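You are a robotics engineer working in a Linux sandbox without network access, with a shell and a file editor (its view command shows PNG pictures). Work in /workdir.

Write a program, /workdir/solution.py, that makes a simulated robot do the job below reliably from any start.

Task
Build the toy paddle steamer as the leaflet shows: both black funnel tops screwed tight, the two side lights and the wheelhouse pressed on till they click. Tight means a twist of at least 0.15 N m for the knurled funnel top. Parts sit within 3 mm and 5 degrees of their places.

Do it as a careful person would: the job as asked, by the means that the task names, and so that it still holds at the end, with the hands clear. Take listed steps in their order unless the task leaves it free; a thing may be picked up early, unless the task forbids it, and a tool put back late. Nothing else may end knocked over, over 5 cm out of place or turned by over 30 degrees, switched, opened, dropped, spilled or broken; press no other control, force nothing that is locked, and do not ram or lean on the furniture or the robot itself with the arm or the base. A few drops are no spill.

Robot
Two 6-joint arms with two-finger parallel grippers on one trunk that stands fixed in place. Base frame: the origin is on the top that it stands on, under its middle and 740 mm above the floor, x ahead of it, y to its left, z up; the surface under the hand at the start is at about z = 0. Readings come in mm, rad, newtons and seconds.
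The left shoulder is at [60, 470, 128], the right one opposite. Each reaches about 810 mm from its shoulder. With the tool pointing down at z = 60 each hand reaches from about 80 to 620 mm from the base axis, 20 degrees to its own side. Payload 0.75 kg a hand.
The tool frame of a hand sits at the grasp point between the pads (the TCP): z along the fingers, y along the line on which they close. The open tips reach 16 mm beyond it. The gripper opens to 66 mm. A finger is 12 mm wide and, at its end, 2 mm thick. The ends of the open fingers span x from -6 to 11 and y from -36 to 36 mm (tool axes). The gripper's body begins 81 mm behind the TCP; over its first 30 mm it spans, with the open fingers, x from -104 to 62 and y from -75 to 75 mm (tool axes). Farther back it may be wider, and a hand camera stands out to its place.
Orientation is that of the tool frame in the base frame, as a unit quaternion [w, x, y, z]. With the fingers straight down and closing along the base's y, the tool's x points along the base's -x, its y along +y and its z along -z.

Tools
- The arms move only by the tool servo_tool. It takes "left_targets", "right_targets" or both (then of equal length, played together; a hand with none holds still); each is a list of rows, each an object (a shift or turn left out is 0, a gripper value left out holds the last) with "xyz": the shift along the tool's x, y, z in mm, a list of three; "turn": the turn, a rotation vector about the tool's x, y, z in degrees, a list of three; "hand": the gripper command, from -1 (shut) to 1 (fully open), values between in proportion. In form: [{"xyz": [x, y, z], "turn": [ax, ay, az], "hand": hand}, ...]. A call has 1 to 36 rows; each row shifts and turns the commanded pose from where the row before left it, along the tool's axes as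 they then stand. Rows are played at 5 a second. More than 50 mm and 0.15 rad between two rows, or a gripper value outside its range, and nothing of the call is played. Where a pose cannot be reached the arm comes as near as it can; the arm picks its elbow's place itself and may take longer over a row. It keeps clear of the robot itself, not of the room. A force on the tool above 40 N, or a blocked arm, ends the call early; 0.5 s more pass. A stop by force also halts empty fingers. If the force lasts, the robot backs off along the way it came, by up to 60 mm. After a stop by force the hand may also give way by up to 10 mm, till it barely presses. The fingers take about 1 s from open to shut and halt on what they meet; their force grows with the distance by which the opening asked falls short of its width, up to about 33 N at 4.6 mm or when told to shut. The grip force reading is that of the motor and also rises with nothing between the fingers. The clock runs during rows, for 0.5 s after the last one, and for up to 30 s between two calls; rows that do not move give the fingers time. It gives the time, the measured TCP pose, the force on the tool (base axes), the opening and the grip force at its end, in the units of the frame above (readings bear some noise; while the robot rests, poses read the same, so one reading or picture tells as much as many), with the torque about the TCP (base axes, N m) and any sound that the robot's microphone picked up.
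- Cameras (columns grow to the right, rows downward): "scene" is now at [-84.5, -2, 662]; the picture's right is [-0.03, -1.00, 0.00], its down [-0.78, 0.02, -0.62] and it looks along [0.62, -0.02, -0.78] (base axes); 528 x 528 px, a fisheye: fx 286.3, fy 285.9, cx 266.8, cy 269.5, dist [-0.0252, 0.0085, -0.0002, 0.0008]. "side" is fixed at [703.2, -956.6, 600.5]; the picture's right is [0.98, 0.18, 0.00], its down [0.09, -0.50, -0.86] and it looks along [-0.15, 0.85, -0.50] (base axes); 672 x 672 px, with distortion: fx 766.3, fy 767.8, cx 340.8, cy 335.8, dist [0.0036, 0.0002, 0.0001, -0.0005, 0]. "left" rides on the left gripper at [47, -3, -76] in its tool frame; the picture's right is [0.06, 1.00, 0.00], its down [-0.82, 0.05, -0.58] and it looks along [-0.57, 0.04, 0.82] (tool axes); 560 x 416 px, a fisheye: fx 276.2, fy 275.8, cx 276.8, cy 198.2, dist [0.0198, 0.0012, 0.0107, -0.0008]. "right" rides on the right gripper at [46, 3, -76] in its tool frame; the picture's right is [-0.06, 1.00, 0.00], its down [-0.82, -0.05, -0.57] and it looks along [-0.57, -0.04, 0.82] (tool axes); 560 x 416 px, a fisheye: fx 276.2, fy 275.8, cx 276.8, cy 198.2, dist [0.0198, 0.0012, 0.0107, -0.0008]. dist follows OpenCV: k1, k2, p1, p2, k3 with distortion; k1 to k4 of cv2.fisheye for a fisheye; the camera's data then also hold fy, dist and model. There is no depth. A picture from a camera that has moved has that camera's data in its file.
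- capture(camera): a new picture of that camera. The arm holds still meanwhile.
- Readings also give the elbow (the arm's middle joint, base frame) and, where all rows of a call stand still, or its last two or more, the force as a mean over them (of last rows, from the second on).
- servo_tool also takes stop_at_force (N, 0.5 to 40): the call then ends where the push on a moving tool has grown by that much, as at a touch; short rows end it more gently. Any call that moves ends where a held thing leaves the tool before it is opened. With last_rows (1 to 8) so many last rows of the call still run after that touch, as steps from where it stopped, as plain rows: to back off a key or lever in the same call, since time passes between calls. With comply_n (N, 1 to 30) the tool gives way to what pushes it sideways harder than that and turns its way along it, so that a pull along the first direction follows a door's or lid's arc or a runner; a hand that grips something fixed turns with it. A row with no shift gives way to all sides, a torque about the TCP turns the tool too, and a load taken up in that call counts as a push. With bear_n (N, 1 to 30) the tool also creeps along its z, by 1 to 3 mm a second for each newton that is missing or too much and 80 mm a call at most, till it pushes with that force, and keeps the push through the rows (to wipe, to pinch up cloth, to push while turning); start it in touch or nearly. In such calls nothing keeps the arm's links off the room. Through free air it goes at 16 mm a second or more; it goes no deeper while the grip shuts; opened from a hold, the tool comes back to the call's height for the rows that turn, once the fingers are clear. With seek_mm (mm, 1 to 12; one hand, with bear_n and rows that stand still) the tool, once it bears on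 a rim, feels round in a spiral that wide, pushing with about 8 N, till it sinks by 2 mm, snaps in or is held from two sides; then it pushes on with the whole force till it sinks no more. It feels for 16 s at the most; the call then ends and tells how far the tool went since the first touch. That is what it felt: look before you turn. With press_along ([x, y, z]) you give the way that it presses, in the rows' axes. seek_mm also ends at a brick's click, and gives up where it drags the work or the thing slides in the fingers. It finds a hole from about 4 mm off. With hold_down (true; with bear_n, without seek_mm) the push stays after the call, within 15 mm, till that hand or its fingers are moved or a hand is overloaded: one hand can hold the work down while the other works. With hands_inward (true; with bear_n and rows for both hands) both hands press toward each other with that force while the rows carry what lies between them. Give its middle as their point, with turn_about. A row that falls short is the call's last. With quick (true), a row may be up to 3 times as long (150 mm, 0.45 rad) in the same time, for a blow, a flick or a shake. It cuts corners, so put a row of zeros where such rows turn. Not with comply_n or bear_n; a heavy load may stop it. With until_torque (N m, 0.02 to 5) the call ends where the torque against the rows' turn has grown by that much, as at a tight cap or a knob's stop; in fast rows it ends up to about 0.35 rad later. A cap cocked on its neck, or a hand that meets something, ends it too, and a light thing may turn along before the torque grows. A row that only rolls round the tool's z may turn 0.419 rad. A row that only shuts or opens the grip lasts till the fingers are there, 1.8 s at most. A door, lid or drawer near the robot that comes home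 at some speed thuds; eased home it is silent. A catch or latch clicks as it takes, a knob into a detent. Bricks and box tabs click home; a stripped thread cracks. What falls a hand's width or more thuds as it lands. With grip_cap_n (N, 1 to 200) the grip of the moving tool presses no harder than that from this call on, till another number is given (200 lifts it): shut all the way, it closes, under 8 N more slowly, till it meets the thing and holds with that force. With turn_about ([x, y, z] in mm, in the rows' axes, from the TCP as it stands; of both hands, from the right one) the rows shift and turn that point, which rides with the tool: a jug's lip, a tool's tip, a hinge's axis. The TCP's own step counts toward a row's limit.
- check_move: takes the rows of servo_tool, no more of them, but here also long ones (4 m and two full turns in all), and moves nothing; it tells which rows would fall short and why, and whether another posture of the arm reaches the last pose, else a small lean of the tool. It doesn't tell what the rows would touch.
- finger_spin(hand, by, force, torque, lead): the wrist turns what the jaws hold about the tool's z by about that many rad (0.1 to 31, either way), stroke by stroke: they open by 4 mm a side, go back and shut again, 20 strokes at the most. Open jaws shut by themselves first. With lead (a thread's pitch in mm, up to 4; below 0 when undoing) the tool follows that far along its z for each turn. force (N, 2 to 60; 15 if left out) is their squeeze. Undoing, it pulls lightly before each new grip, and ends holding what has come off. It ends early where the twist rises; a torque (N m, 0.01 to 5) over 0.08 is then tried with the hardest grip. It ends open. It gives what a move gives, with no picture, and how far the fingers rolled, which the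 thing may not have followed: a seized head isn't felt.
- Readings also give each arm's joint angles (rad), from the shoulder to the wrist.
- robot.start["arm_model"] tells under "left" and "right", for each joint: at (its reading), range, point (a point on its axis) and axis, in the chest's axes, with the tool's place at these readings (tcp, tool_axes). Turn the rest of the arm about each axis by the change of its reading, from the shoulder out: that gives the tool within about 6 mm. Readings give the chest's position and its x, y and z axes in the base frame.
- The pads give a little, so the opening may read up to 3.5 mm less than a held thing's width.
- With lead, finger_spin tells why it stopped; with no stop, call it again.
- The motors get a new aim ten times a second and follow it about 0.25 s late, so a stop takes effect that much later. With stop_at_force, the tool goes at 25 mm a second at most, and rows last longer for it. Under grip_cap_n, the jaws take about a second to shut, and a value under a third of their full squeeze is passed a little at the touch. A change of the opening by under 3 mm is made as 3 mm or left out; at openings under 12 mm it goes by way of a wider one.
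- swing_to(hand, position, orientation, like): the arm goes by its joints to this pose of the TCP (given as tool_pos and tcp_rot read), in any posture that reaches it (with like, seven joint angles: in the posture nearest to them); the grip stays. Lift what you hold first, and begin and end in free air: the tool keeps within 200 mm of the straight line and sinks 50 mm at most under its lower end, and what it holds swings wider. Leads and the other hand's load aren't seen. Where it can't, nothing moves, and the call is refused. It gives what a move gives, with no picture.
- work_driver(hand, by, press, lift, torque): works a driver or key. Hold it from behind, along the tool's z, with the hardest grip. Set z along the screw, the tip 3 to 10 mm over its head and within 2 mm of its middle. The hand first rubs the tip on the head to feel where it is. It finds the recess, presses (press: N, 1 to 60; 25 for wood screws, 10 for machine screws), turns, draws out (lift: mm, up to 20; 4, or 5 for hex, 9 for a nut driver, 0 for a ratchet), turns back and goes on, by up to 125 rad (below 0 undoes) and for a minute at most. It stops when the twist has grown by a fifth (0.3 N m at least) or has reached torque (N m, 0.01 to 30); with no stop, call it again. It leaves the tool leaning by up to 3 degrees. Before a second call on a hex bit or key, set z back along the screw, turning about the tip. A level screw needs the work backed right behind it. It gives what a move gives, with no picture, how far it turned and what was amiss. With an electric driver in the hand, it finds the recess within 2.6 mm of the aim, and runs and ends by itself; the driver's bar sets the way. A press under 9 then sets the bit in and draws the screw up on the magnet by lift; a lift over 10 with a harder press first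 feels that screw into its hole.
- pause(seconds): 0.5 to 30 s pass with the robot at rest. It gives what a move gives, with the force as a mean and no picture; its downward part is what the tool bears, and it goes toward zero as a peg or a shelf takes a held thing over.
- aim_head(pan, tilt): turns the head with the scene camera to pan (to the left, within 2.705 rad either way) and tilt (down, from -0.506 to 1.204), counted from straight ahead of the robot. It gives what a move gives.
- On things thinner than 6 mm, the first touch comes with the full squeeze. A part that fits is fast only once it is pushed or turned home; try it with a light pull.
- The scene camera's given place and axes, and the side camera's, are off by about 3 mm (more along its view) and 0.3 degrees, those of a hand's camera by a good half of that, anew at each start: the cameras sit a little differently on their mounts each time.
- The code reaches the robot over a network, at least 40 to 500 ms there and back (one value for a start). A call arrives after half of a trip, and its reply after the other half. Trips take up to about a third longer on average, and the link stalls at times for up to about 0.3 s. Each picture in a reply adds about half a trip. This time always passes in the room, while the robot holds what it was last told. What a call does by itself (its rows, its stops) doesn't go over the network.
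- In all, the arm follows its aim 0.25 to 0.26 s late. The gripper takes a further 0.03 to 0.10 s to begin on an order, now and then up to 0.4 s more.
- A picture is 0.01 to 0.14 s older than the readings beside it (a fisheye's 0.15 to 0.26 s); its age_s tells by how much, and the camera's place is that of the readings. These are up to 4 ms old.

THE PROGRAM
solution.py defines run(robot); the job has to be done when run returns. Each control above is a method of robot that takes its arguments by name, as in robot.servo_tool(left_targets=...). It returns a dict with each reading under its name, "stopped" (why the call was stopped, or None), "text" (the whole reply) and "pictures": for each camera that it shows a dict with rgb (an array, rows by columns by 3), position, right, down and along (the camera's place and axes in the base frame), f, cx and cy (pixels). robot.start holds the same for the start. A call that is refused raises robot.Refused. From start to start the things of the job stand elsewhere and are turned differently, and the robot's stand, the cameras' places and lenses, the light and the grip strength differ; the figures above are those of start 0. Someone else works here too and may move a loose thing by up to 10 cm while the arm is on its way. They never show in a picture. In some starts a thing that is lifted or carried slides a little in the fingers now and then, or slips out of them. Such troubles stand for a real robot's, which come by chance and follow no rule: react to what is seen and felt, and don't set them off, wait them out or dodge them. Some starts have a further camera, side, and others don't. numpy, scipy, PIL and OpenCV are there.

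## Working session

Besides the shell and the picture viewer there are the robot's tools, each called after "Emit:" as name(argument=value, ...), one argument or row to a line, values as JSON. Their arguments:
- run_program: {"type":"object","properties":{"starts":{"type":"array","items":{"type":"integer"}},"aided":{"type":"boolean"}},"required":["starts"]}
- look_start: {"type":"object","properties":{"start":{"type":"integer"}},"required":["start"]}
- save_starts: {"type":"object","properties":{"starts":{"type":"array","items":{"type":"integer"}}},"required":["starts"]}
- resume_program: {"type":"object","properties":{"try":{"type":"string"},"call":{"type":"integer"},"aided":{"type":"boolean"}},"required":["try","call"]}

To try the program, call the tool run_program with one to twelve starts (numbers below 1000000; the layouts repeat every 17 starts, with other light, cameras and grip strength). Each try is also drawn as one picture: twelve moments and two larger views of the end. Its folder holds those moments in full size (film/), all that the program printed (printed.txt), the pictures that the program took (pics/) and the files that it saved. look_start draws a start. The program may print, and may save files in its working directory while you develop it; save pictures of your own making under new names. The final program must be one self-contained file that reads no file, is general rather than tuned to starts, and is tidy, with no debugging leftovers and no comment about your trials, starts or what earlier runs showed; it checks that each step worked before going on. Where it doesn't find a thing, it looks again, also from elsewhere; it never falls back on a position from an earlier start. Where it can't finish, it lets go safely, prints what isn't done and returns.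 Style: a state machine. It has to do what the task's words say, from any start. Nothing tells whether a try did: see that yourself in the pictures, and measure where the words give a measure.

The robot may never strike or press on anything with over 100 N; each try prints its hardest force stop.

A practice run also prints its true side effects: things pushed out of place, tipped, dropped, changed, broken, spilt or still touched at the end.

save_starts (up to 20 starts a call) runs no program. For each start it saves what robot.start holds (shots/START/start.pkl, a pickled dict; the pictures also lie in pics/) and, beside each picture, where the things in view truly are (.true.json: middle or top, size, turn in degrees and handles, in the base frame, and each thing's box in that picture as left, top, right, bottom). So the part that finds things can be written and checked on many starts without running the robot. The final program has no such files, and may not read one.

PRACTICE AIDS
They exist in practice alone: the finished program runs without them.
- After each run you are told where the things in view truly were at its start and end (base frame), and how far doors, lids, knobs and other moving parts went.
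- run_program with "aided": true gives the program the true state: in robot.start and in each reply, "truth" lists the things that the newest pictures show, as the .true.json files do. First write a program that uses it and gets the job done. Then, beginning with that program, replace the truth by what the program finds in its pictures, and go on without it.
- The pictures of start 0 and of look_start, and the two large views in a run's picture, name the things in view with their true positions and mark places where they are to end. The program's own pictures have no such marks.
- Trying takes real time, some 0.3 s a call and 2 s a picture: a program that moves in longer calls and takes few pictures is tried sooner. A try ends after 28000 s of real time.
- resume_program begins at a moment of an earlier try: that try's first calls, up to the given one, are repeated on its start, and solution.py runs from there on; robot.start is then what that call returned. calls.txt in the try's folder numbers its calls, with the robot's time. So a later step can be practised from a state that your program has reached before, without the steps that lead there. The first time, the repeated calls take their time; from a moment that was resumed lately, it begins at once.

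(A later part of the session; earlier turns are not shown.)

```bash
cd /workdir; ls -la . src w runs; wc -l src/* w/*.py
```

```text
.:
total 40
drwxr-xr-x  8 agent agent 4096 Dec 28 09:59 .
drwxr-xr-x 22 root  root  4096 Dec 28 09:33 ..
drwxr-xr-x  2 agent agent 4096 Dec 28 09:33 pics
drwxr-xr-x  8 agent agent 4096 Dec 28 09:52 runs
drwxr-xr-x 19 agent agent 4096 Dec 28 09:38 shots
-rw-r--r--  1 agent agent 5816 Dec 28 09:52 solution.py
drwxr-xr-x  2 agent agent 4096 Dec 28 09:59 src
drwxr-xr-x  3 agent agent 4096 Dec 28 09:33 start0
drwxr-xr-x  2 agent agent 4096 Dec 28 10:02 w

runs:
total 32
drwxr-xr-x 8 agent agent 4096 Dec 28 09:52 .
drwxr-xr-x 8 agent agent 4096 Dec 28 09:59 ..
drwxr-xr-x 4 agent agent 4096 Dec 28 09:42 002_start0
drwxr-xr-x 4 agent agent 4096 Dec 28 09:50 003_start0
drwxr-xr-x 4 agent agent 4096 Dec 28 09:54 004_start0
drwxr-xr-x 4 agent agent 4096 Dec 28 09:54 004_start3
drwxr-xr-x 4 agent agent 4096 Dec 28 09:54 004_start6
drwxr-xr-x 4 agent agent 4096 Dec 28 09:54 004_start9

src:
total 36
drwxr-xr-x 2 agent agent 4096 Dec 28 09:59 .
drwxr-xr-x 8 agent agent 4096 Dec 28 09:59 ..
-rw-r--r-- 1 agent agent 1888 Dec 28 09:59 a_math.py
-rw-r--r-- 1 agent agent 4081 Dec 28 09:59 b_colour.py
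-rw-r--r-- 1 agent agent 8432 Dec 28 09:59 c_shape.py
-rw-r--r-- 1 agent agent 4326 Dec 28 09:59 d_edges.py

w:
total 23916
drwxr-xr-x 2 agent agent    4096 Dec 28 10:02 .
drwxr-xr-x 8 agent agent    4096 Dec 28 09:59 ..
-rw-r--r-- 1 agent agent    6801 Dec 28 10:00 ba.py
-rw-r--r-- 1 agent agent  378894 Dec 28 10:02 ba1.pkl
-rw-r--r-- 1 agent agent     201 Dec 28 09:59 core.py
-rw-r--r-- 1 agent agent     799 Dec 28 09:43 e2.py
-rw-r--r-- 1 agent agent    1564 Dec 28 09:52 e3.py
-rw-r--r-- 1 agent agent    4252 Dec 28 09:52 exlib.py
-rw-r--r-- 1 agent agent    1432 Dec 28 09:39 geo.py
-rw-r--r-- 1 agent agent     706 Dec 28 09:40 kin0.py
-rw-r--r-- 1 agent agent    1052 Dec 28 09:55 maps.py
-rw-r--r-- 1 agent agent     446 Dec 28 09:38 mont.py
-rw-r--r-- 1 agent agent    3396 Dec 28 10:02 par.json
-rw-r--r-- 1 agent agent     782 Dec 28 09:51 plot.py
-rw-r--r-- 1 agent agent    1217 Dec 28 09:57 rect.py
-rw-r--r-- 1 agent agent 5612589 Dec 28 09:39 scene_a.png
-rw-r--r-- 1 agent agent    4879 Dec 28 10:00 shapes.py
-rw-r--r-- 1 agent agent 4460648 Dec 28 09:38 side_a.png
-rw-r--r-- 1 agent agent 4384731 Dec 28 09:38 side_b.png
-rw-r--r-- 1 agent agent 2975300 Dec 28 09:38 side_c.png
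-rw-r--r-- 1 agent agent 2776401 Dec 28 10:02 t.png
-rw-r--r-- 1 agent agent     972 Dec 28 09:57 t1.py
-rw-r--r-- 1 agent agent 3793428 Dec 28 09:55 t2.png
-rw-r--r-- 1 agent agent     614 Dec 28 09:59 t2.py
-rw-r--r-- 1 agent agent     874 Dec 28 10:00 t3.py
-rw-r--r-- 1 agent agent     967 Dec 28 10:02 t4.py
   83 src/a_math.py
   86 src/b_colour.py
  174 src/c_shape.py
   73 src/d_edges.py
  110 w/ba.py
    4 w/core.py
   19 w/e2.py
   19 w/e3.py
   73 w/exlib.py
   28 w/geo.py
   15 w/kin0.py
   20 w/maps.py
   10 w/mont.py
   12 w/plot.py
   20 w/rect.py
   58 w/shapes.py
   13 w/t1.py
   10 w/t2.py
   13 w/t3.py
   19 w/t4.py
  859 total
```

```bash
cd /workdir; cat src/a_math.py src/b_colour.py src/c_shape.py src/d_edges.py
```

```text
import numpy as np
import cv2
from scipy.spatial.transform import Rotation


# ---------------------------------------------------------------------------
# Rigid motions (mm and rad; a pose is a 4 x 4 matrix, a twist is shift + turn)
# ---------------------------------------------------------------------------

rad = np.radians
UP = np.array([0.0, 0.0, 1.0])


def unit(v):
    return v / np.maximum(np.linalg.norm(v, axis=-1, keepdims=True), 1e-12)


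def norm(v):
    return float(np.linalg.norm(v))


def wrap(angle):
    return (angle + np.pi) % (2 * np.pi) - np.pi


def rot(vector):
    return cv2.Rodrigues(np.asarray(vector, float))[0]


def rotvec(matrix):
    return Rotation.from_matrix(matrix).as_rotvec()


def rot_y(a):
    c, s = np.cos(a), np.sin(a)
    return np.array([[c, 0, s], [0, 1, 0], [-s, 0, c]])


def rot_z(a):
    c, s = np.cos(a), np.sin(a)
    return np.array([[c, -s, 0], [s, c, 0], [0, 0, 1]])


def pose(place=(0, 0, 0), axes=None):
    T = np.eye(4)
    T[:3, 3] = place
    if axes is not None:
        T[:3, :3] = axes
    return T


def inverse(T):
    return pose(-T[:3, :3].T @ T[:3, 3], T[:3, :3].T)


def apply(T, points):
    return np.asarray(points, float) @ T[:3, :3].T + T[:3, 3]


def shifted(T, shift):
    return pose(T[:3, 3] + shift, T[:3, :3])


def nudged(T, twist):
    """T shifted, and turned about its own origin, in its parent's axes."""
    return pose(T[:3, 3] + twist[:3], rot(twist[3:]) @ T[:3, :3])


def difference(A, B):
    """The twist that nudges B into A."""
    return np.r_[A[:3, 3] - B[:3, 3], rotvec(A[:3, :3] @ B[:3, :3].T)]


def heading(v):
    return float(np.arctan2(v[1], v[0]))


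def twist_map(axes, origin):
    """Takes a twist about origin, given in axes, to one about the base origin."""
    M = np.zeros((6, 6))
    M[:3, :3] = M[3:, 3:] = axes
    M[:3, 3:] = np.cross(origin, axes.T).T
    return M


# ---------------------------------------------------------------------------
# Colours and pictures
# ---------------------------------------------------------------------------

(ANY, HOLE, UNSEEN, WOOD, TEAL, BLUE, RED, YELLOW, TAN, GREEN, ORANGE,
 WHITE, GREY, BLACK, SKIN) = range(15)

# For each paint: hue and its leeway (degrees), saturation range, brightness range.
PAINTS = {
    WOOD: (27, 7, 0.30, 0.65, 0.15, 0.90),
    TEAL: (187, 10, 0.20, 0.75, 0.12, 1.00),
    BLUE: (222, 10, 0.40, 1.00, 0.12, 1.00),
    RED: (358, 9, 0.55, 1.00, 0.15, 1.00),
    YELLOW: (47, 6, 0.58, 1.00, 0.20, 1.00),
    TAN: (41, 5, 0.30, 0.62, 0.30, 1.00),
    GREEN: (128, 22, 0.45, 1.00, 0.10, 1.00),
    ORANGE: (25, 8, 0.68, 1.00, 0.30, 1.00),
    WHITE: (0, 180, 0.00, 0.20, 0.35, 1.00),
    GREY: (0, 180, 0.00, 0.25, 0.15, 0.65),
    BLACK: (0, 180, 0.00, 1.00, 0.00, 0.22),
    SKIN: (28, 8, 0.25, 0.55, 0.30, 1.00),
}
TABLE_DEPTH = 700


class Picture:
    """One picture, with its lens and with how well each pixel matches each paint."""

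    def __init__(self, data, gain=(1, 1, 1)):
        self.raw = data["rgb"].astype(np.float32) / 255
        self.height, self.width = self.raw.shape[:2]
        self.focal = np.array([data["f"], data.get("fy", data["f"])])
        self.centre = np.array([data["cx"], data["cy"]])
        self.dist = np.array(data["dist"], float)
        u, _, vt = np.linalg.svd(np.array([data["right"], data["down"], data["along"]], float).T)
        self.read_pose = pose(data["position"], u @ vt)
        self.balance(gain)

    def balance(self, gain):
        self.rgb = cv2.GaussianBlur(self.raw, (0, 0), 0.6) * np.float32(gain)
        hue, saturation, value = cv2.split(cv2.cvtColor(self.rgb, cv2.COLOR_RGB2HSV))
        grain = 0.012 / (value + 0.01)
        self.match = np.zeros((SKIN + 1, self.height, self.width), np.float32)
        for paint, (middle, leeway, pale, vivid, dark, bright) in PAINTS.items():
            off_hue = np.abs((hue - middle + 180) % 360 - 180) - leeway
            off = (np.maximum(off_hue, 0) / (3 + 60 * grain / (saturation + 0.05))) ** 2
            off += (np.maximum(np.maximum(pale - saturation, saturation - vivid), 0) / (0.06 + grain)) ** 2
            off += (np.maximum(dark - value, 0) / (0.2 * dark + 0.001)) ** 2
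            if bright < 1:
                off += (np.maximum(value - bright, 0) / 0.07) ** 2
            self.match[paint] = np.exp(-0.5 * off)

    def bend(self, angle):
        square = angle * angle
        k = self.dist
        return angle * (1 + square * (k[0] + square * (k[1] + square * (k[2] + square * k[3]))))

    def project(self, points):
        """Pixels of points given in the camera's frame."""
        radius = np.maximum(np.hypot(points[..., 0], points[..., 1]), 1e-9)
        scale = self.bend(np.minimum(np.arctan2(radius, points[..., 2]), 1.6)) / radius
        return points[..., :2] * scale[..., None] * self.focal + self.centre

    def rays(self, pixels):
        """Unit rays through pixels, in the camera's frame."""
        flat = (np.asarray(pixels, float) - self.centre) / self.focal
        bent = np.maximum(np.linalg.norm(flat, axis=-1, keepdims=True), 1e-9)
        angles = np.linspace(0, 1.6, 400)
        angle = np.interp(bent, self.bend(angles), angles)
        return np.concatenate([flat / bent * np.sin(angle), np.cos(angle)], -1)

    def inside(self, pixels, margin=4):
        u, v = pixels[..., 0], pixels[..., 1]
        return ((u > margin) & (v > margin) & (u < self.width - 1 - margin) & (v < self.height - 1 - margin)
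                & (np.linalg.norm((pixels - self.centre) / self.focal, axis=-1) < 1.05))

    def matches(self, paint, pixels):
        u = np.clip(np.rint(pixels[..., 0]).astype(int), 0, self.width - 1)
        v = np.clip(np.rint(pixels[..., 1]).astype(int), 0, self.height - 1)
        return self.match[paint, v, u]

    def colours(self, pixels):
        pixels = pixels.astype(np.float32)
        return cv2.remap(self.rgb, pixels[..., 0], pixels[..., 1], cv2.INTER_CUBIC, borderMode=cv2.BORDER_REPLICATE)


# ---------------------------------------------------------------------------
# Solids: what a ray meets, and which edges a camera can see
# ---------------------------------------------------------------------------

class Hits:
    """The nearest surface along each of a bundle of rays."""

    def __init__(self, count):
        self.depth = np.full(count, np.inf)
        self.paint = np.full(count, ANY)
        self.solid = np.zeros(count, np.int64)
        self.rise = np.zeros(count)

    def take(self, rays, depth, paint, solid, rise):
        nearer = depth < self.depth[rays]
        rays = rays[nearer]
        self.depth[rays] = depth[nearer]
        self.paint[rays] = paint[nearer]
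        self.solid[rays] = solid
        self.rise[rays] = rise[nearer]


def circle(x, y, z, radius, spacing=2.0):
    """Points, tangents and outward directions round a level circle."""
    count = int(np.clip(2 * np.pi * radius / spacing, 12, 48))
    a = np.arange(count) * 2 * np.pi / count
    out = np.c_[np.cos(a), np.sin(a), np.zeros(count)]
    return out * radius + [x, y, z], np.cross(UP, out), out


def edge_rows(points, tangent, face_a, face_b, crease):
    """One row for each edge point; a crease also shows with both faces in view."""
    columns = [np.broadcast_to(v, points.shape) for v in (points, tangent, face_a, face_b)]
    return np.hstack(columns + [np.full((len(points), 1), float(crease))])


def facing_edges(rows, eye):
    sight = eye - rows[:, :3]
    a = (sight * rows[:, 6:9]).sum(1) > 0
    b = (sight * rows[:, 9:12]).sum(1) > 0
    return (a != b) | (a & b & (rows[:, 12] > 0))


class Prism:
    """An upright convex prism; spots are round holes or marks on its top."""

    def __init__(self, outline, low, high, paint, spots=(), rims=(True, True), spacing=4.0):
        self.outline = np.array(outline, float)
        self.low, self.high, self.paint, self.spots = low, high, paint, spots
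        corners = np.c_[self.outline, np.zeros(len(outline))]
        sides = np.roll(corners, -1, 0) - corners
        normals = np.cross(unit(sides), UP)
        self.normals = np.vstack([normals, UP, -UP])
        self.offsets = np.r_[(normals * corners).sum(1), high, -low]
        self.centre = np.r_[(self.outline.min(0) + self.outline.max(0)) / 2, (low + high) / 2]
        self.radius = np.linalg.norm(corners + high * UP - self.centre, axis=1).max()
        rows = []
        for i, (corner, side, normal) in enumerate(zip(corners, sides, normals)):
            along = corner + np.outer(spread(norm(side), spacing), side)
            if rims[0]:
                rows.append(edge_rows(along + low * UP, unit(side), -UP, normal, False))
            if rims[1]:
                rows.append(edge_rows(along + high * UP, unit(side), UP, normal, True))
            upward = corner + np.outer(low + spread(high - low, spacing) * (high - low), UP)
            rows.append(edge_rows(upward, UP, normal, normals[i - 1], False))
        for x, y, radius, _ in spots:
            points, tangents, _ = circle(x, y, high, radius)
            rows.append(edge_rows(points, tangents, UP, UP, True))
        self.rows = np.vstack(rows)

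    def edges(self, eye):
        return self.rows[:, :6], facing_edges(self.rows, eye)

    def meet(self, eye, rays):
        slope = rays @ self.normals.T
        depth = (self.offsets - self.normals @ eye) / np.where(slope == 0, 1e-12, slope)
        entering = np.where(slope < 0, depth, -np.inf)
        face = entering.argmax(1)
        near = entering.max(1)
        far = np.where(slope >= 0, depth, np.inf).min(1)
        paint = np.full(len(rays), self.paint)
        where = eye[:2] + near[:, None] * rays[:, :2]
        for x, y, radius, spot in self.spots:
            inside = np.hypot(where[:, 0] - x, where[:, 1] - y) < radius
            paint[inside & (face == len(self.outline))] = spot
        return np.where((near < far) & (near > 0), near, np.inf), paint, self.normals[face, 2]


class Lathe:
    """An upright solid of revolution; its profile lists (radius, z, paint) from below."""

    def __init__(self, profile, x=0.0, y=0.0, spacing=2.0):
        self.axis = np.array([x, y, 0.0])
        table = np.array(profile, float)
        self.start, self.end = table[:-1, :2], table[1:, :2]
        self.paints = table[1:, 2].astype(int)
        self.run = unit(self.end - self.start)
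        self.normal = np.c_[self.run[:, 1], -self.run[:, 0]]
        self.low, self.high = table[:, 1].min(), table[:, 1].max()
        self.width = table[:, 0].max()
        self.centre = np.array([x, y, (self.low + self.high) / 2])
        self.radius = np.hypot(self.width, (self.high - self.low) / 2)
        rows = []
        for i in range(1, len(self.start)):
            points, tangents, out = circle(x, y, self.start[i, 1], self.start[i, 0], spacing)
            a, b = (out * n[0] + UP * n[1] for n in self.normal[i - 1:i + 1])
            sharp = self.normal[i - 1] @ self.normal[i] < 0.3
            rows.append(edge_rows(points, tangents, a, b, sharp or self.paints[i - 1] != self.paints[i]))
        self.rows = np.vstack(rows)
        walls = [(i, s) for i in np.flatnonzero(self.normal[:, 0] > 0.2)
                 for s in spread(norm(self.end[i] - self.start[i]), spacing)]
        self.wall = np.array([i for i, _ in walls])
        self.wall_points = np.array([self.start[i] + s * (self.end[i] - self.start[i]) for i, s in walls])

    def edges(self, eye):
        local = eye - self.axis
        (r, z), (a, b) = self.wall_points.T, self.normal[self.wall].T
        cosine = (a * r - b * (local[2] - z)) / (a * max(norm(local[:2]), 1e-6))
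        found, seen = [self.rows[:, :6]], [facing_edges(self.rows, eye)]
        for side in (-1, 1):
            angle = heading(local) + side * np.arccos(np.clip(cosine, -1, 1))
            out = np.c_[np.cos(angle), np.sin(angle), np.zeros(len(r))]
            run = self.run[self.wall]
            found.append(np.hstack([self.axis + out * r[:, None] + np.outer(z, UP),
                                    out * run[:, :1] + UP * run[:, 1:]]))
            seen.append(np.abs(cosine) < 0.95)
        return np.vstack(found), np.concatenate(seen)

    def meet(self, eye, rays):
        o = eye - self.axis
        a, b = self.normal.T
        level = (self.normal * self.start).sum(1) - b * o[2]
        dz = rays[:, 2:]
        qa = a * a * (rays[:, :2] ** 2).sum(1, keepdims=True) - (b * dz) ** 2
        qb = a * a * (rays[:, :2] @ o[:2])[:, None] + level * b * dz
        square = qb * qb - qa * (a * a * (o[:2] @ o[:2]) - level ** 2)
        flat = np.abs(a) < 1e-6
        root = np.sqrt(np.where(flat, 0, np.where(square < 0, np.nan, square)))
        qa = np.where(qa == 0, 1e-12, qa)
        depth = np.stack([(-qb - root) / qa, (-qb + root) / qa])
        dr = np.hypot(o[0] + depth * rays[:, :1], o[1] + depth * rays[:, 1:2]) - self.start[:, 0]
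        dh = o[2] + depth * dz - self.start[:, 1]
        along = dr * self.run[:, 0] + dh * self.run[:, 1]
        good = ((along >= 0) & (along <= np.linalg.norm(self.end - self.start, axis=1))
                & (np.abs(dr * a + dh * b) < 0.01) & (depth > 0))
        depth = np.where(good, depth, np.inf).min(0)
        face = depth.argmin(1)
        return depth.min(1), self.paints[face], b[face]


def spread(length, spacing):
    """Evenly spaced fractions of a length."""
    count = max(1, int(length / spacing + 0.37))
    return (np.arange(count) + 0.5) / count


def cast(placed, eye, rays):
    """Follows rays from the eye to the table or to the (solids, pose) pairs on it."""
    hits = Hits(len(rays))
    depth = -eye[2] / np.minimum(rays[:, 2], -1e-9)
    ground = eye + depth[:, None] * rays
    on_table = (ground[:, 0] < TABLE_DEPTH) & (ground[:, 0] > 0) & (np.abs(ground[:, 1]) < 700)
    hits.depth[on_table], hits.paint[on_table], hits.rise[on_table] = depth[on_table], WOOD, 1
    for index, (solids, T) in enumerate(placed):
        local_eye, local_rays = apply(inverse(T), eye), rays @ T[:3, :3]
        for number, solid in enumerate(solids):
            to_centre = solid.centre - local_eye
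            near = np.flatnonzero(to_centre @ to_centre - (local_rays @ to_centre) ** 2 < solid.radius ** 2 + 1)
            if len(near):
                depth, paint, rise = solid.meet(local_eye, local_rays[near])
                hits.take(near, depth, paint, 100 * (index + 1) + number, rise * T[2, 2])
    return hits


# ---------------------------------------------------------------------------
# Edges: where a model says they are, and where the picture has them
# ---------------------------------------------------------------------------

class Outline:
    """The visible edge points of one placed body, with the paint on either side."""

    def __init__(self, picture, camera, placed, index, side=1.6):
        solids, T = placed[index]
        self.picture = picture
        eye = camera[:3, 3]
        local_eye = apply(inverse(T), eye)
        found = [solid.edges(local_eye) for solid in solids]
        rows = np.vstack([rows for rows, _ in found])
        owner = np.concatenate([np.full(len(seen), 100 * (index + 1) + n) for n, (_, seen) in enumerate(found)])
        to_camera = inverse(camera) @ T
        points = apply(to_camera, rows[:, :3])
        pixels = picture.project(points)
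        run = picture.project(points + 0.1 * rows[:, 3:] @ to_camera[:3, :3].T) - pixels
        across = unit(run[:, ::-1] * [1, -1])
        keep = np.flatnonzero(np.concatenate([seen for _, seen in found]) & picture.inside(pixels))
        probes = np.vstack([pixels[keep] - side * across[keep], pixels[keep] + side * across[keep]])
        hits = cast(placed, eye, picture.rays(probes) @ camera[:3, :3].T)
        depth, paint, solid, rise = (v.reshape(2, -1) for v in (hits.depth, hits.paint, hits.solid, hits.rise))
        distance = np.linalg.norm(points[keep], axis=1)
        own = solid == owner[keep]
        hidden = (depth < distance - np.where(own, 12, 2.5)).any(0) | (paint == UNSEEN).any(0)
        self.in_view = int((own.any(0) & ~hidden).sum())
        shaded = own.all(0) & (np.abs(rise[0] - rise[1]) > 0.7) & (paint[0] > UNSEEN)
        useful = own.any(0) & ~hidden & ((paint[0] != paint[1]) | shaded) & (paint.max(0) > UNSEEN)
        cells = np.c_[pixels[keep] // 2.5, paint.T][useful]
        chosen = np.flatnonzero(useful)[np.unique(cells, axis=0, return_index=True)[1]]
        self.index = keep[chosen]
        self.points = rows[self.index, :3]
        self.pixels, self.across = pixels[self.index], across[self.index]
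        self.paint, self.own = paint[:, chosen], own[:, chosen]
        self.step = np.where(self.paint[0] == self.paint[1], np.sign(rise[1] - rise[0])[chosen], 0)

    def __len__(self):
        return len(self.index)

    def agreement(self, pixels, side):
        """How well the paints on both sides fit, for edges at pixels (..., point, 2)."""
        at = [pixels - side * self.across, pixels + side * self.across]
        fit = 1.0
        for a, b in ((0, 1), (1, 0)):
            match = self.picture.matches(self.paint[a], at[a])
            unlike = 1 - self.picture.matches(self.paint[b], at[a])
            known = self.paint[a] > UNSEEN
            other = np.where(self.own[a] | (self.paint[a] == self.paint[b]), match, np.maximum(match, 0.4 * unlike))
            fit = fit * np.where(known, other, np.where(self.paint[a] == HOLE, 0.6 + 0.4 * unlike, unlike))
        return fit

    def measure(self, reach):
        """Offsets of the picture's edges along the normals, and how sure each is."""
        steps = np.arange(-reach - 1.5, reach + 1.6, 0.5)
        line = self.pixels + steps[:, None, None] * self.across
        run = self.across[:, ::-1] * [0.8, -0.8]
        strip = sum(self.picture.colours(line + k * run) for k in (-1, 0, 1)) / 3
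        change = strip[2:] - strip[:-2]
        strength = np.linalg.norm(change, axis=2) / np.sqrt(strip[1:-1].max(2) + 0.15)
        darker_hole = (self.paint[0] == HOLE) * 1.0 - (self.paint[1] == HOLE)
        wanted = np.where(np.maximum(*self.paint) == WHITE, self.step + darker_hole, self.step)
        before, middle, after = strength[:-2], strength[1:-1], strength[2:]
        peak = (middle > before) & (middle >= after) & (change[1:-1].sum(2) * wanted >= 0)
        offsets = steps[2:-2, None] + 0.25 * (before - after) / np.minimum(before - 2 * middle + after, -1e-9)
        sure = peak * middle ** 2 / (middle ** 2 + 0.06 ** 2) * self.agreement(line[2:-2], 2.0)
        best = (sure * np.exp(-0.5 * (steps[2:-2, None] / reach) ** 2)).argmax(0)
        column = np.arange(len(self))
        sure = sure[best, column]
        return np.where(sure > 0.15, offsets[best, column], 0), np.where(sure > 0.15, sure, 0)
```

```bash
cd /workdir; cat w/exlib.py w/shapes.py w/core.py; cat w/par.json
```

```text
import numpy as np, pickle, time
from scipy.spatial.transform import Rotation as Rot
np.set_printoptions(precision=2,suppress=True,linewidth=200)
def q2R(q): return Rot.from_quat([q[1],q[2],q[3],q[0]]).as_matrix()
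def rx(a): c,s=np.cos(a),np.sin(a); return np.array([[1,0,0],[0,c,-s],[0,s,c]])
def ry(a): c,s=np.cos(a),np.sin(a); return np.array([[c,0,s],[0,1,0],[-s,0,c]])
def rz(a): c,s=np.cos(a),np.sin(a); return np.array([[c,-s,0],[s,c,0],[0,0,1]])
D=np.radians
DOWN=np.diag([-1.,1,-1])
SH={'left':np.array([60,470,128.]),'right':np.array([60,-470,128.])}
LO=np.array([-3.05,-1.81,0.035,-3.05,-1.83,-3.05])+.05;HI=np.array([3.05,1.22,3.1,3.05,2.199,3.05])-.05
def fk(h,a):
    R=rz(a[0])@ry(a[1]);p=SH[h]+R@[59.5,0,300];R=R@ry(a[2]);p=p+R@[0,0,300]
    R=R@rz(a[3])@ry(a[4])@rz(a[5]);return p+R[:,2]*199.8,R
def ik(h,p,R):
    w=p-R[:,2]*199.8-SH[h];a1=np.arctan2(w[1],w[0]);r=np.hypot(w[0],w[1]);d=np.linalg.norm(w)
    L1=np.hypot(59.5,300);b=np.arctan2(59.5,300);c=(d*d-L1*L1-9e4)/(600*L1)
    if abs(c)>1: return None
    e=np.arccos(c);a2=np.arctan2(r,w[2])-np.arctan2(300*np.sin(e),L1+300*np.cos(e))-b;a3=e+b
    M=(rz(a1)@ry(a2+a3)).T@R
    return np.array([a1,a2,a3,np.arctan2(M[1,2],M[0,2]),np.arccos(M[2,2]),np.arctan2(M[2,1],-M[2,0])])
def ok(a): return a is not None and (a>LO).all() and (a<HI).all()
def tool(az,tilt=0,roll=0): return rz(D(az))@ry(-D(tilt))@DOWN@rz(D(roll))
def azim(h,p): return np.degrees(np.arctan2(p[1]-SH[h][1],p[0]-SH[h][0]))
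class Ex:
    def __init__(s,robot):
        s.robot=robot;s.log=[('start',{},robot.start,{})];s.last=robot.start
        s.cmd={h:s.pose(h) for h in SH}
    def call(s,name,**k):
        r=getattr(s.robot,name)(**k);s.log.append((name,k,r,dict(s.cmd)))
        if 'right_tool_pos' in r: s.last=r
        if r.get('stopped') or 'out of reach' in r['text']: print('!!',name,r.get('stopped'),[l for l in r['text'].split('\n') if 'reach' in l])
        return r
    def pose(s,h): return np.array(s.last[h+'_tool_pos']),q2R(s.last[h+'_tcp_rot'])
    def play(s,h,poses,hand=None,**k):
        rows=[];p0,R0=s.cmd[h]
        for p,R in poses:
            rows.append({'xyz':(R0.T@(p-p0)).tolist(),'turn':np.degrees(Rot.from_matrix(R0.T@R).as_rotvec()).tolist()});p0,R0=p,R
            if hand is not None: rows[-1]['hand']=hand
        s.cmd[h]=(p0,R0)
        for i in range(0,len(rows),36): r=s.call('servo_tool',**{h+'_targets':rows[i:i+36]},**k)
        return r
    def goj(s,h,p,R,**k):
        a0=ik(h,*s.cmd[h]);a1=ik(h,np.array(p,float),R)
        if not ok(a1): print('unreachable',h,p,a1);return None
        for n in range(1,100):
            P=[fk(h,a0+(a1-a0)*i/n) for i in range(n+1)]
            if all(np.linalg.norm(x[0]-y[0])<45 and Rot.from_matrix(x[1].T@y[1]).magnitude()<.14 for x,y in zip(P,P[1:])): break
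        return s.play(h,P[1:],**k)
    def gol(s,h,p,R=None,step=40,**k):
        p0,R0=s.cmd[h];p=np.array(p,float);R=R0 if R is None else R
        rv=Rot.from_matrix(R0.T@R).as_rotvec()
        n=int(max(1,np.ceil(np.linalg.norm(p-p0)/step),np.ceil(np.linalg.norm(rv)/0.14)))
        if not ok(ik(h,p,R)): print('unreachable',h,p);return None
        return s.play(h,[(p0+(p-p0)*i/n,R0@Rot.from_rotvec(rv*i/n).as_matrix()) for i in range(1,n+1)],**k)
    def cap(s,c): return s.call('capture',camera=c)
    def save(s): pickle.dump(s.log,open('log.pkl','wb'))
def go2(e,T):
    T={h:t for h,t in T.items() if t is not None}
    A={h:(ik(h,*e.cmd[h]),ik(h,*t)) for h,t in T.items()}
    for n in range(1,100):
        PP={h:[fk(h,a0+(a1-a0)*i/n) for i in range(n+1)] for h,(a0,a1) in A.items()}
        if all(np.linalg.norm(x[0]-y[0])<48 and Rot.from_matrix(x[1].T@y[1]).magnitude()<.145 for P in PP.values() for x,y in zip(P,P[1:])): break
    rows={}
    for h,P in PP.items():
        rows[h]=[{'xyz':(a[1].T@(b[0]-a[0])).tolist(),'turn':np.degrees(Rot.from_matrix(a[1].T@b[1]).as_rotvec()).tolist()} for a,b in zip(P,P[1:])]
        e.cmd[h]=P[-1]
    for i in range(0,n,36): e.call('servo_tool',**{h+'_targets':r[i:i+36] for h,r in rows.items()})
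def view(h,c,dist,tilt,daz=0,roll=0):
    c=np.array(c,float)
    for t in range(int(tilt),60,4):
        R=tool(azim(h,c)+daz,t,roll);p=c-dist*R[:,2];a=ik(h,p,R)
        if ok(a) and a[2]>0.5: return p,R
from core import *
def mirror(half): return [(x,-y) for x,y in half]+[(x,y) for x,y in half[::-1] if y>0]
def box(x0,x1,y0,y1): return [(x0,y0),(x1,y0),(x1,y1),(x0,y1)]
def rounded(x0,x1,w,r):
    a=np.linspace(0,np.pi/2,4)
    return mirror([(x0+r-r*np.cos(t),w-r+r*np.sin(t)) for t in a]+[(x1-r+r*np.sin(t),w-r+r*np.cos(t)) for t in a])
def rod(r,z0,z1,p,x=0,y=0,c=0.01,sp=2.0): return Lathe([(0,z0,p),(r,z0,p),(r,z1-c,p),(r-c,z1,p),(0,z1,p)] if c>0.02 else [(0,z0,p),(r,z0,p),(r,z1,p),(0,z1,p)],x,y,sp)
P0=dict(
hull=dict(stern=-88,w=50,top=34,mid=18,inset=1,x0=55,y1=49,y2=45.5,y3=39,y4=29,y5=19,y6=11,tip=172,hole=15,ring=10,px=58,py=40,pr=3.3,ph=43,rod=4.5,rx=28,rtop=122,tr=4,ttop=135,fy0=28,fy1=42,fend=-146,fz0=6,fz1=22,fz2=30,n0=-134,n1=-124),
deck=dict(stern=-81,w=29,t=6,x0=110,y1=27,y2=23,y3=16,y4=9,tip=159,hole=15,rh=5.2,aft=-70,fore=109,pr=3.5,ph=14,sx=144,sr=8,si=5,sh=28),
cabin=dict(x0=-45,x1=89,w=23,r=6,h=34,hole=15,rh=5.2),
roof=dict(x0=-51,x1=95,w=28,r=8,t=7,rh=5.2,px=70,pr=4.5,ph=18),
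boiler=dict(r=14,z1=35,r2=10,h=41,dot=6.5),
wheel=dict(r=23.5,l=26,ar=4.5,al=41),
funnel=dict(r=11.7,h=40,c=1,bore=5.2),
top=dict(r=14.2,h=16,c=1),
light=dict(r=8,bore=3.6,z1=15,r2=6.8,z2=20.5,r3=4,h=23),
ring=dict(R=12.5,r=4.5),
house=dict(r=16,z1=11,z2=22,z3=25,R=18,z4=28,r5=9,h=31),
captain=dict(r=9.5,z1=15,rn=6,z2=22,rh=7.5,z3=32,rc=8.5,rt=8.5,h=38),
sailor=dict(r=9.5,z1=15,rn=6,z2=22,rh=7.5,z3=32,rc=8.3,rt=6,h=38),
mast=dict(r=4,R=9,z1=45,z2=59,h=100),
tray_l=dict(x=133,y=102,h=14,wall=3,r=12),
tray_r=dict(x=143,y=135,h=14,wall=3,r=12),
)
class D(dict): __getattr__=dict.__getitem__
def build(name,p):
    p=D(p)
    if name=='hull':
        half=np.array([(p.stern,p.w),(p.x0,p.w),(75,p.y1),(95,p.y2),(117,p.y3),(140,p.y4),(156,p.y5),(165,p.y6),(p.tip,0)])
        o=np.array(mirror(half));o2=o-np.c_[np.where(o[:,0]>150,1,np.where(o[:,0]<-80,-1,0)),np.sign(o[:,1])]*p.inset
        S=[Prism(o,p.mid,p.top,BLUE,[(0,0,p.hole,HOLE),(p.px,p.py,p.ring,RED),(p.px,-p.py,p.ring,GREEN)]),Prism(o2,0,p.mid,RED,rims=(True,False))]
        for s in (-1,1):
            y0,y1=sorted((s*p.fy0,s*p.fy1))
            S+=[Prism(box(p.fend,p.stern,y0,y1),p.fz0,p.fz1,RED,rims=(True,False)),Prism(box(p.fend,p.n0,y0,y1),p.fz1,p.fz2,RED,rims=(False,True)),Prism(box(p.n1,p.stern,y0,y1),p.fz1,p.fz2,RED,rims=(False,True))]
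            S+=[rod(p.pr,p.top,p.ph,WHITE,p.px,s*p.py),Lathe([(0,p.top,WHITE),(p.rod,p.top,WHITE),(p.rod,p.rtop,WHITE),(p.tr,p.rtop+1,WHITE),(p.tr,p.ttop-1,WHITE),(p.tr-1,p.ttop,WHITE),(0,p.ttop,WHITE)],s*p.rx,0,3)]
        return S
    if name=='deck':
        o=mirror([(p.stern,p.w),(p.x0,p.w),(124,p.y1),(135,p.y2),(147,p.y3),(154,p.y4),(p.tip,0)])
        return [Prism(o,0,p.t,TAN,[(0,0,p.hole,HOLE),(-28,0,p.rh,HOLE),(28,0,p.rh,HOLE)]),rod(p.pr,p.t,p.ph,TAN,p.aft),rod(p.pr,p.t,p.ph,TAN,p.fore),
                Lathe([(0,p.t,TAN),(p.sr,p.t,TAN),(p.sr,p.sh,TAN),(p.si,p.sh,TAN),(0,p.sh,HOLE)],p.sx)]
    if name=='cabin': return [Prism(rounded(p.x0,p.x1,p.w,p.r),0,p.h,WHITE,[(0,0,p.hole,HOLE),(-28,0,p.rh,HOLE),(28,0,p.rh,HOLE)])]
    if name=='roof': return [Prism(rounded(p.x0,p.x1,p.w,p.r),0,p.t,BLUE,[(-28,0,p.rh,HOLE),(28,0,p.rh,HOLE)]),rod(p.pr,p.t,p.ph,BLUE,p.px)]
    if name=='boiler': return [Lathe([(0,0,GREY),(p.r,0,GREY),(p.r,p.z1,GREY),(p.r2,p.h,GREY),(p.dot,p.h,GREY),(0,p.h,ORANGE)])]
    if name=='wheel': return [rod(p.r,-p.l,p.l,YELLOW,sp=3),rod(p.ar,p.l,p.al,WHITE),rod(p.ar,-p.al,-p.l,WHITE)]
    if name=='funnel': return [Lathe([(0,0,YELLOW),(p.r,0,YELLOW),(p.r,p.h-p.c,YELLOW),(p.r-p.c,p.h,YELLOW),(p.bore,p.h,YELLOW),(0,p.h,HOLE)])]
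    if name=='top': return [rod(p.r,0,p.h,BLACK,c=p.c)]
    if name in('red','green'):
        c=RED if name=='red' else GREEN
        return [Lathe([(0,0,HOLE),(p.bore,0,HOLE),(p.r,0,c),(p.r,p.z1,c),(p.r2,p.z2,c),(p.r3,p.h,c),(0,p.h,c)],spacing=1.5)]
    if name=='ring': return [Lathe([(p.R+p.r*np.sin(a),p.r-p.r*np.cos(a),ORANGE) for a in np.linspace(0,2*np.pi,17)])]
    if name=='house': return [Lathe([(0,0,WHITE),(p.r,0,WHITE),(p.r,p.z1,WHITE),(p.r,p.z2,BLUE),(p.r,p.z3,WHITE),(p.R,p.z3,RED),(p.R,p.z4,RED),(p.r5,p.h,RED),(0,p.h,RED)])]
    if name in('captain','sailor'):
        c=BLUE if name=='captain' else GREEN
        return [Lathe([(0,0,c),(p.r,0,c),(p.r,p.z1,c),(p.rn,p.z2,c),(p.rh,p.z2+3,SKIN),(p.rh,p.z3,SKIN),(p.rc,p.z3,WHITE),(p.rt,p.h,WHITE),(0,p.h,WHITE)])]
    if name=='mast': return [Lathe([(0,0,WHITE),(p.r,0,WHITE),(p.r,p.z1,WHITE),(p.R,p.z1,BLUE),(p.R,p.z2,BLUE),(p.r,p.z2,BLUE),(p.r,p.h-1,WHITE),(p.r-1,p.h,WHITE),(0,p.h,WHITE)])]
    if name.startswith('tray'):
        return [Prism(rounded(-p.x,p.x,p.y,p.r),0,4,TEAL,rims=(True,False),spacing=6)]+[Prism(box(*b),4,p.h,TEAL,rims=(False,True),spacing=6) for b in ((-p.x+p.r,p.x-p.r,-p.y,-p.y+p.wall),(-p.x+p.r,p.x-p.r,p.y-p.wall,p.y),(-p.x,-p.x+p.wall,-p.y+p.r,p.y-p.r),(p.x-p.wall,p.x,-p.y+p.r,p.y-p.r))]
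import glob,os
for _f in ['a_math','b_colour','c_shape','d_edges']:
    exec(compile(open(f'/workdir/src/{_f}.py').read(),_f+'.py','exec'))
np.set_printoptions(precision=2,suppress=True,linewidth=200)
{"hull": {"stern": -88.12579360386285, "w": 50, "top": 33.039203189949006, "mid": 20.37576345172742, "inset": 1.0248386543775956, "x0": 55, "y1": 49.88642443210964, "y2": 48.031210179693815, "y3": 42.663470784160616, "y4": 33.10091460015466, "y5": 23.265478614834237, "y6": 16.284352279190912, "tip": 174.80338944528353, "hole": 14.558720746197798, "ring": 9.305225566694137, "px": 57.01593175820662, "py": 40.06266452015847, "pr": 3.06678237023264, "ph": 42.102818837613405, "rod": 4.624899835792757, "rx": 28, "rtop": 123.11394968625251, "tr": 4.037490736109184, "ttop": 134.22985906868072, "fy0": 28.40257419893452, "fy1": 41.58063851792459, "fend": -143.0247124002454, "fz0": 8.228650482371263, "fz1": 21.99955484068577, "fz2": 32.5245510456847, "n0": -134.45433988243002, "n1": -122.97493066910735}, "deck": {"stern": -82.23166421880154, "w": 29.220804286906613, "t": 7.998807710471278, "x0": 110, "y1": 27.925175268914693, "y2": 23.84671563960178, "y3": 16.588897302497365, "y4": 9.761973401570685, "tip": 158.83128844061662, "hole": 14.764452919907468, "rh": 4.768260035801824, "aft": -69.06974972785117, "fore": 108.13052895286094, "pr": 3.0226341490793036, "ph": 15.687456603396187, "sx": 139.27070882037543, "sr": 7.63676317824145, "si": 4.33021262820391, "sh": 27.391372582556308}, "cabin": {"x0": -46.23360753658562, "x1": 88.14061223115283, "w": 23.252000059592977, "r": 6.026284911202998, "h": 33.655197374213664, "hole": 14.833502037037883, "rh": 4.885083421044685}, "roof": {"x0": -51.97309936003126, "x1": 94.12912874843111, "w": 27.992262359565085, "r": 7.742660912971247, "t": 7.3252456631788885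, "rh": 5.017458428907708, "px": 71.95851489286653, "pr": 3.8306378851961806, "ph": 17.27930379933817}, "boiler": {"r": 13.671290912090564, "z1": 35.45589039538157, "r2": 10.835639111000791, "h": 40.78782135042831, "dot": 6.0871449195647935}, "wheel": {"r": 23.096094438423616, "l": 24.730660786923988, "ar": 4.081291099965475, "al": 40.87109079947418}, "funnel": {"r": 11.851169749942345, "h": 39.472101167067194, "c": 1, "bore": 4.96950320854383}, "top": {"r": 14.244161157126683, "h": 15.093218418853041, "c": 1}, "light": {"r": 7.648900758083725, "bore": 3.773245275625635, "z1": 15.173811356843926, "r2": 7.547297397725707, "z2": 19.273206492179625, "r3": 6.296242719605165, "h": 21.232590624440526}, "ring": {"R": 12.651705963894003, "r": 4.4981798609916765}, "house": {"r": 16.417594975074614, "z1": 11.652627701125141, "z2": 21.64376692562692, "z3": 24.1561038973821, "R": 17.400968987352005, "z4": 25.38147575533424, "r5": 8.260429163459714, "h": 28.985428035939172}, "captain": {"r": 9.231050687219886, "z1": 14.501827016474902, "rn": 7.212285465101292, "z2": 23.622568853620564, "rh": 7.918899052748311, "z3": 31.799692914324858, "rc": 8.162302861918954, "rt": 8.350019429720286, "h": 37.28873243860597}, "sailor": {"r": 9.241268881512433, "z1": 14.242962816665337, "rn": 7.311721479012838, "z2": 24.13657296674695, "rh": 8.26821871222742, "z3": 32.36002246987155, "rc": 8.491288262913102, "rt": 6.560635522135836, "h": 37.740220638357385}, "mast": {"r": 4.045048894528709, "R": 8.766458767019518, "z1": 45.49940344060631, "z2": 57.65004309142702, "h": 100}, "tray_l": {"x": 130.27685679640902, "y": 100.21378419300126, "h": 13.181205976818443, "wall": 3, "r": 12}, "tray_r": {"x": 145.06012280876283, "y": 133.1790191045516, "h": 12.982352374554655, "wall": 3, "r": 12}}
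```

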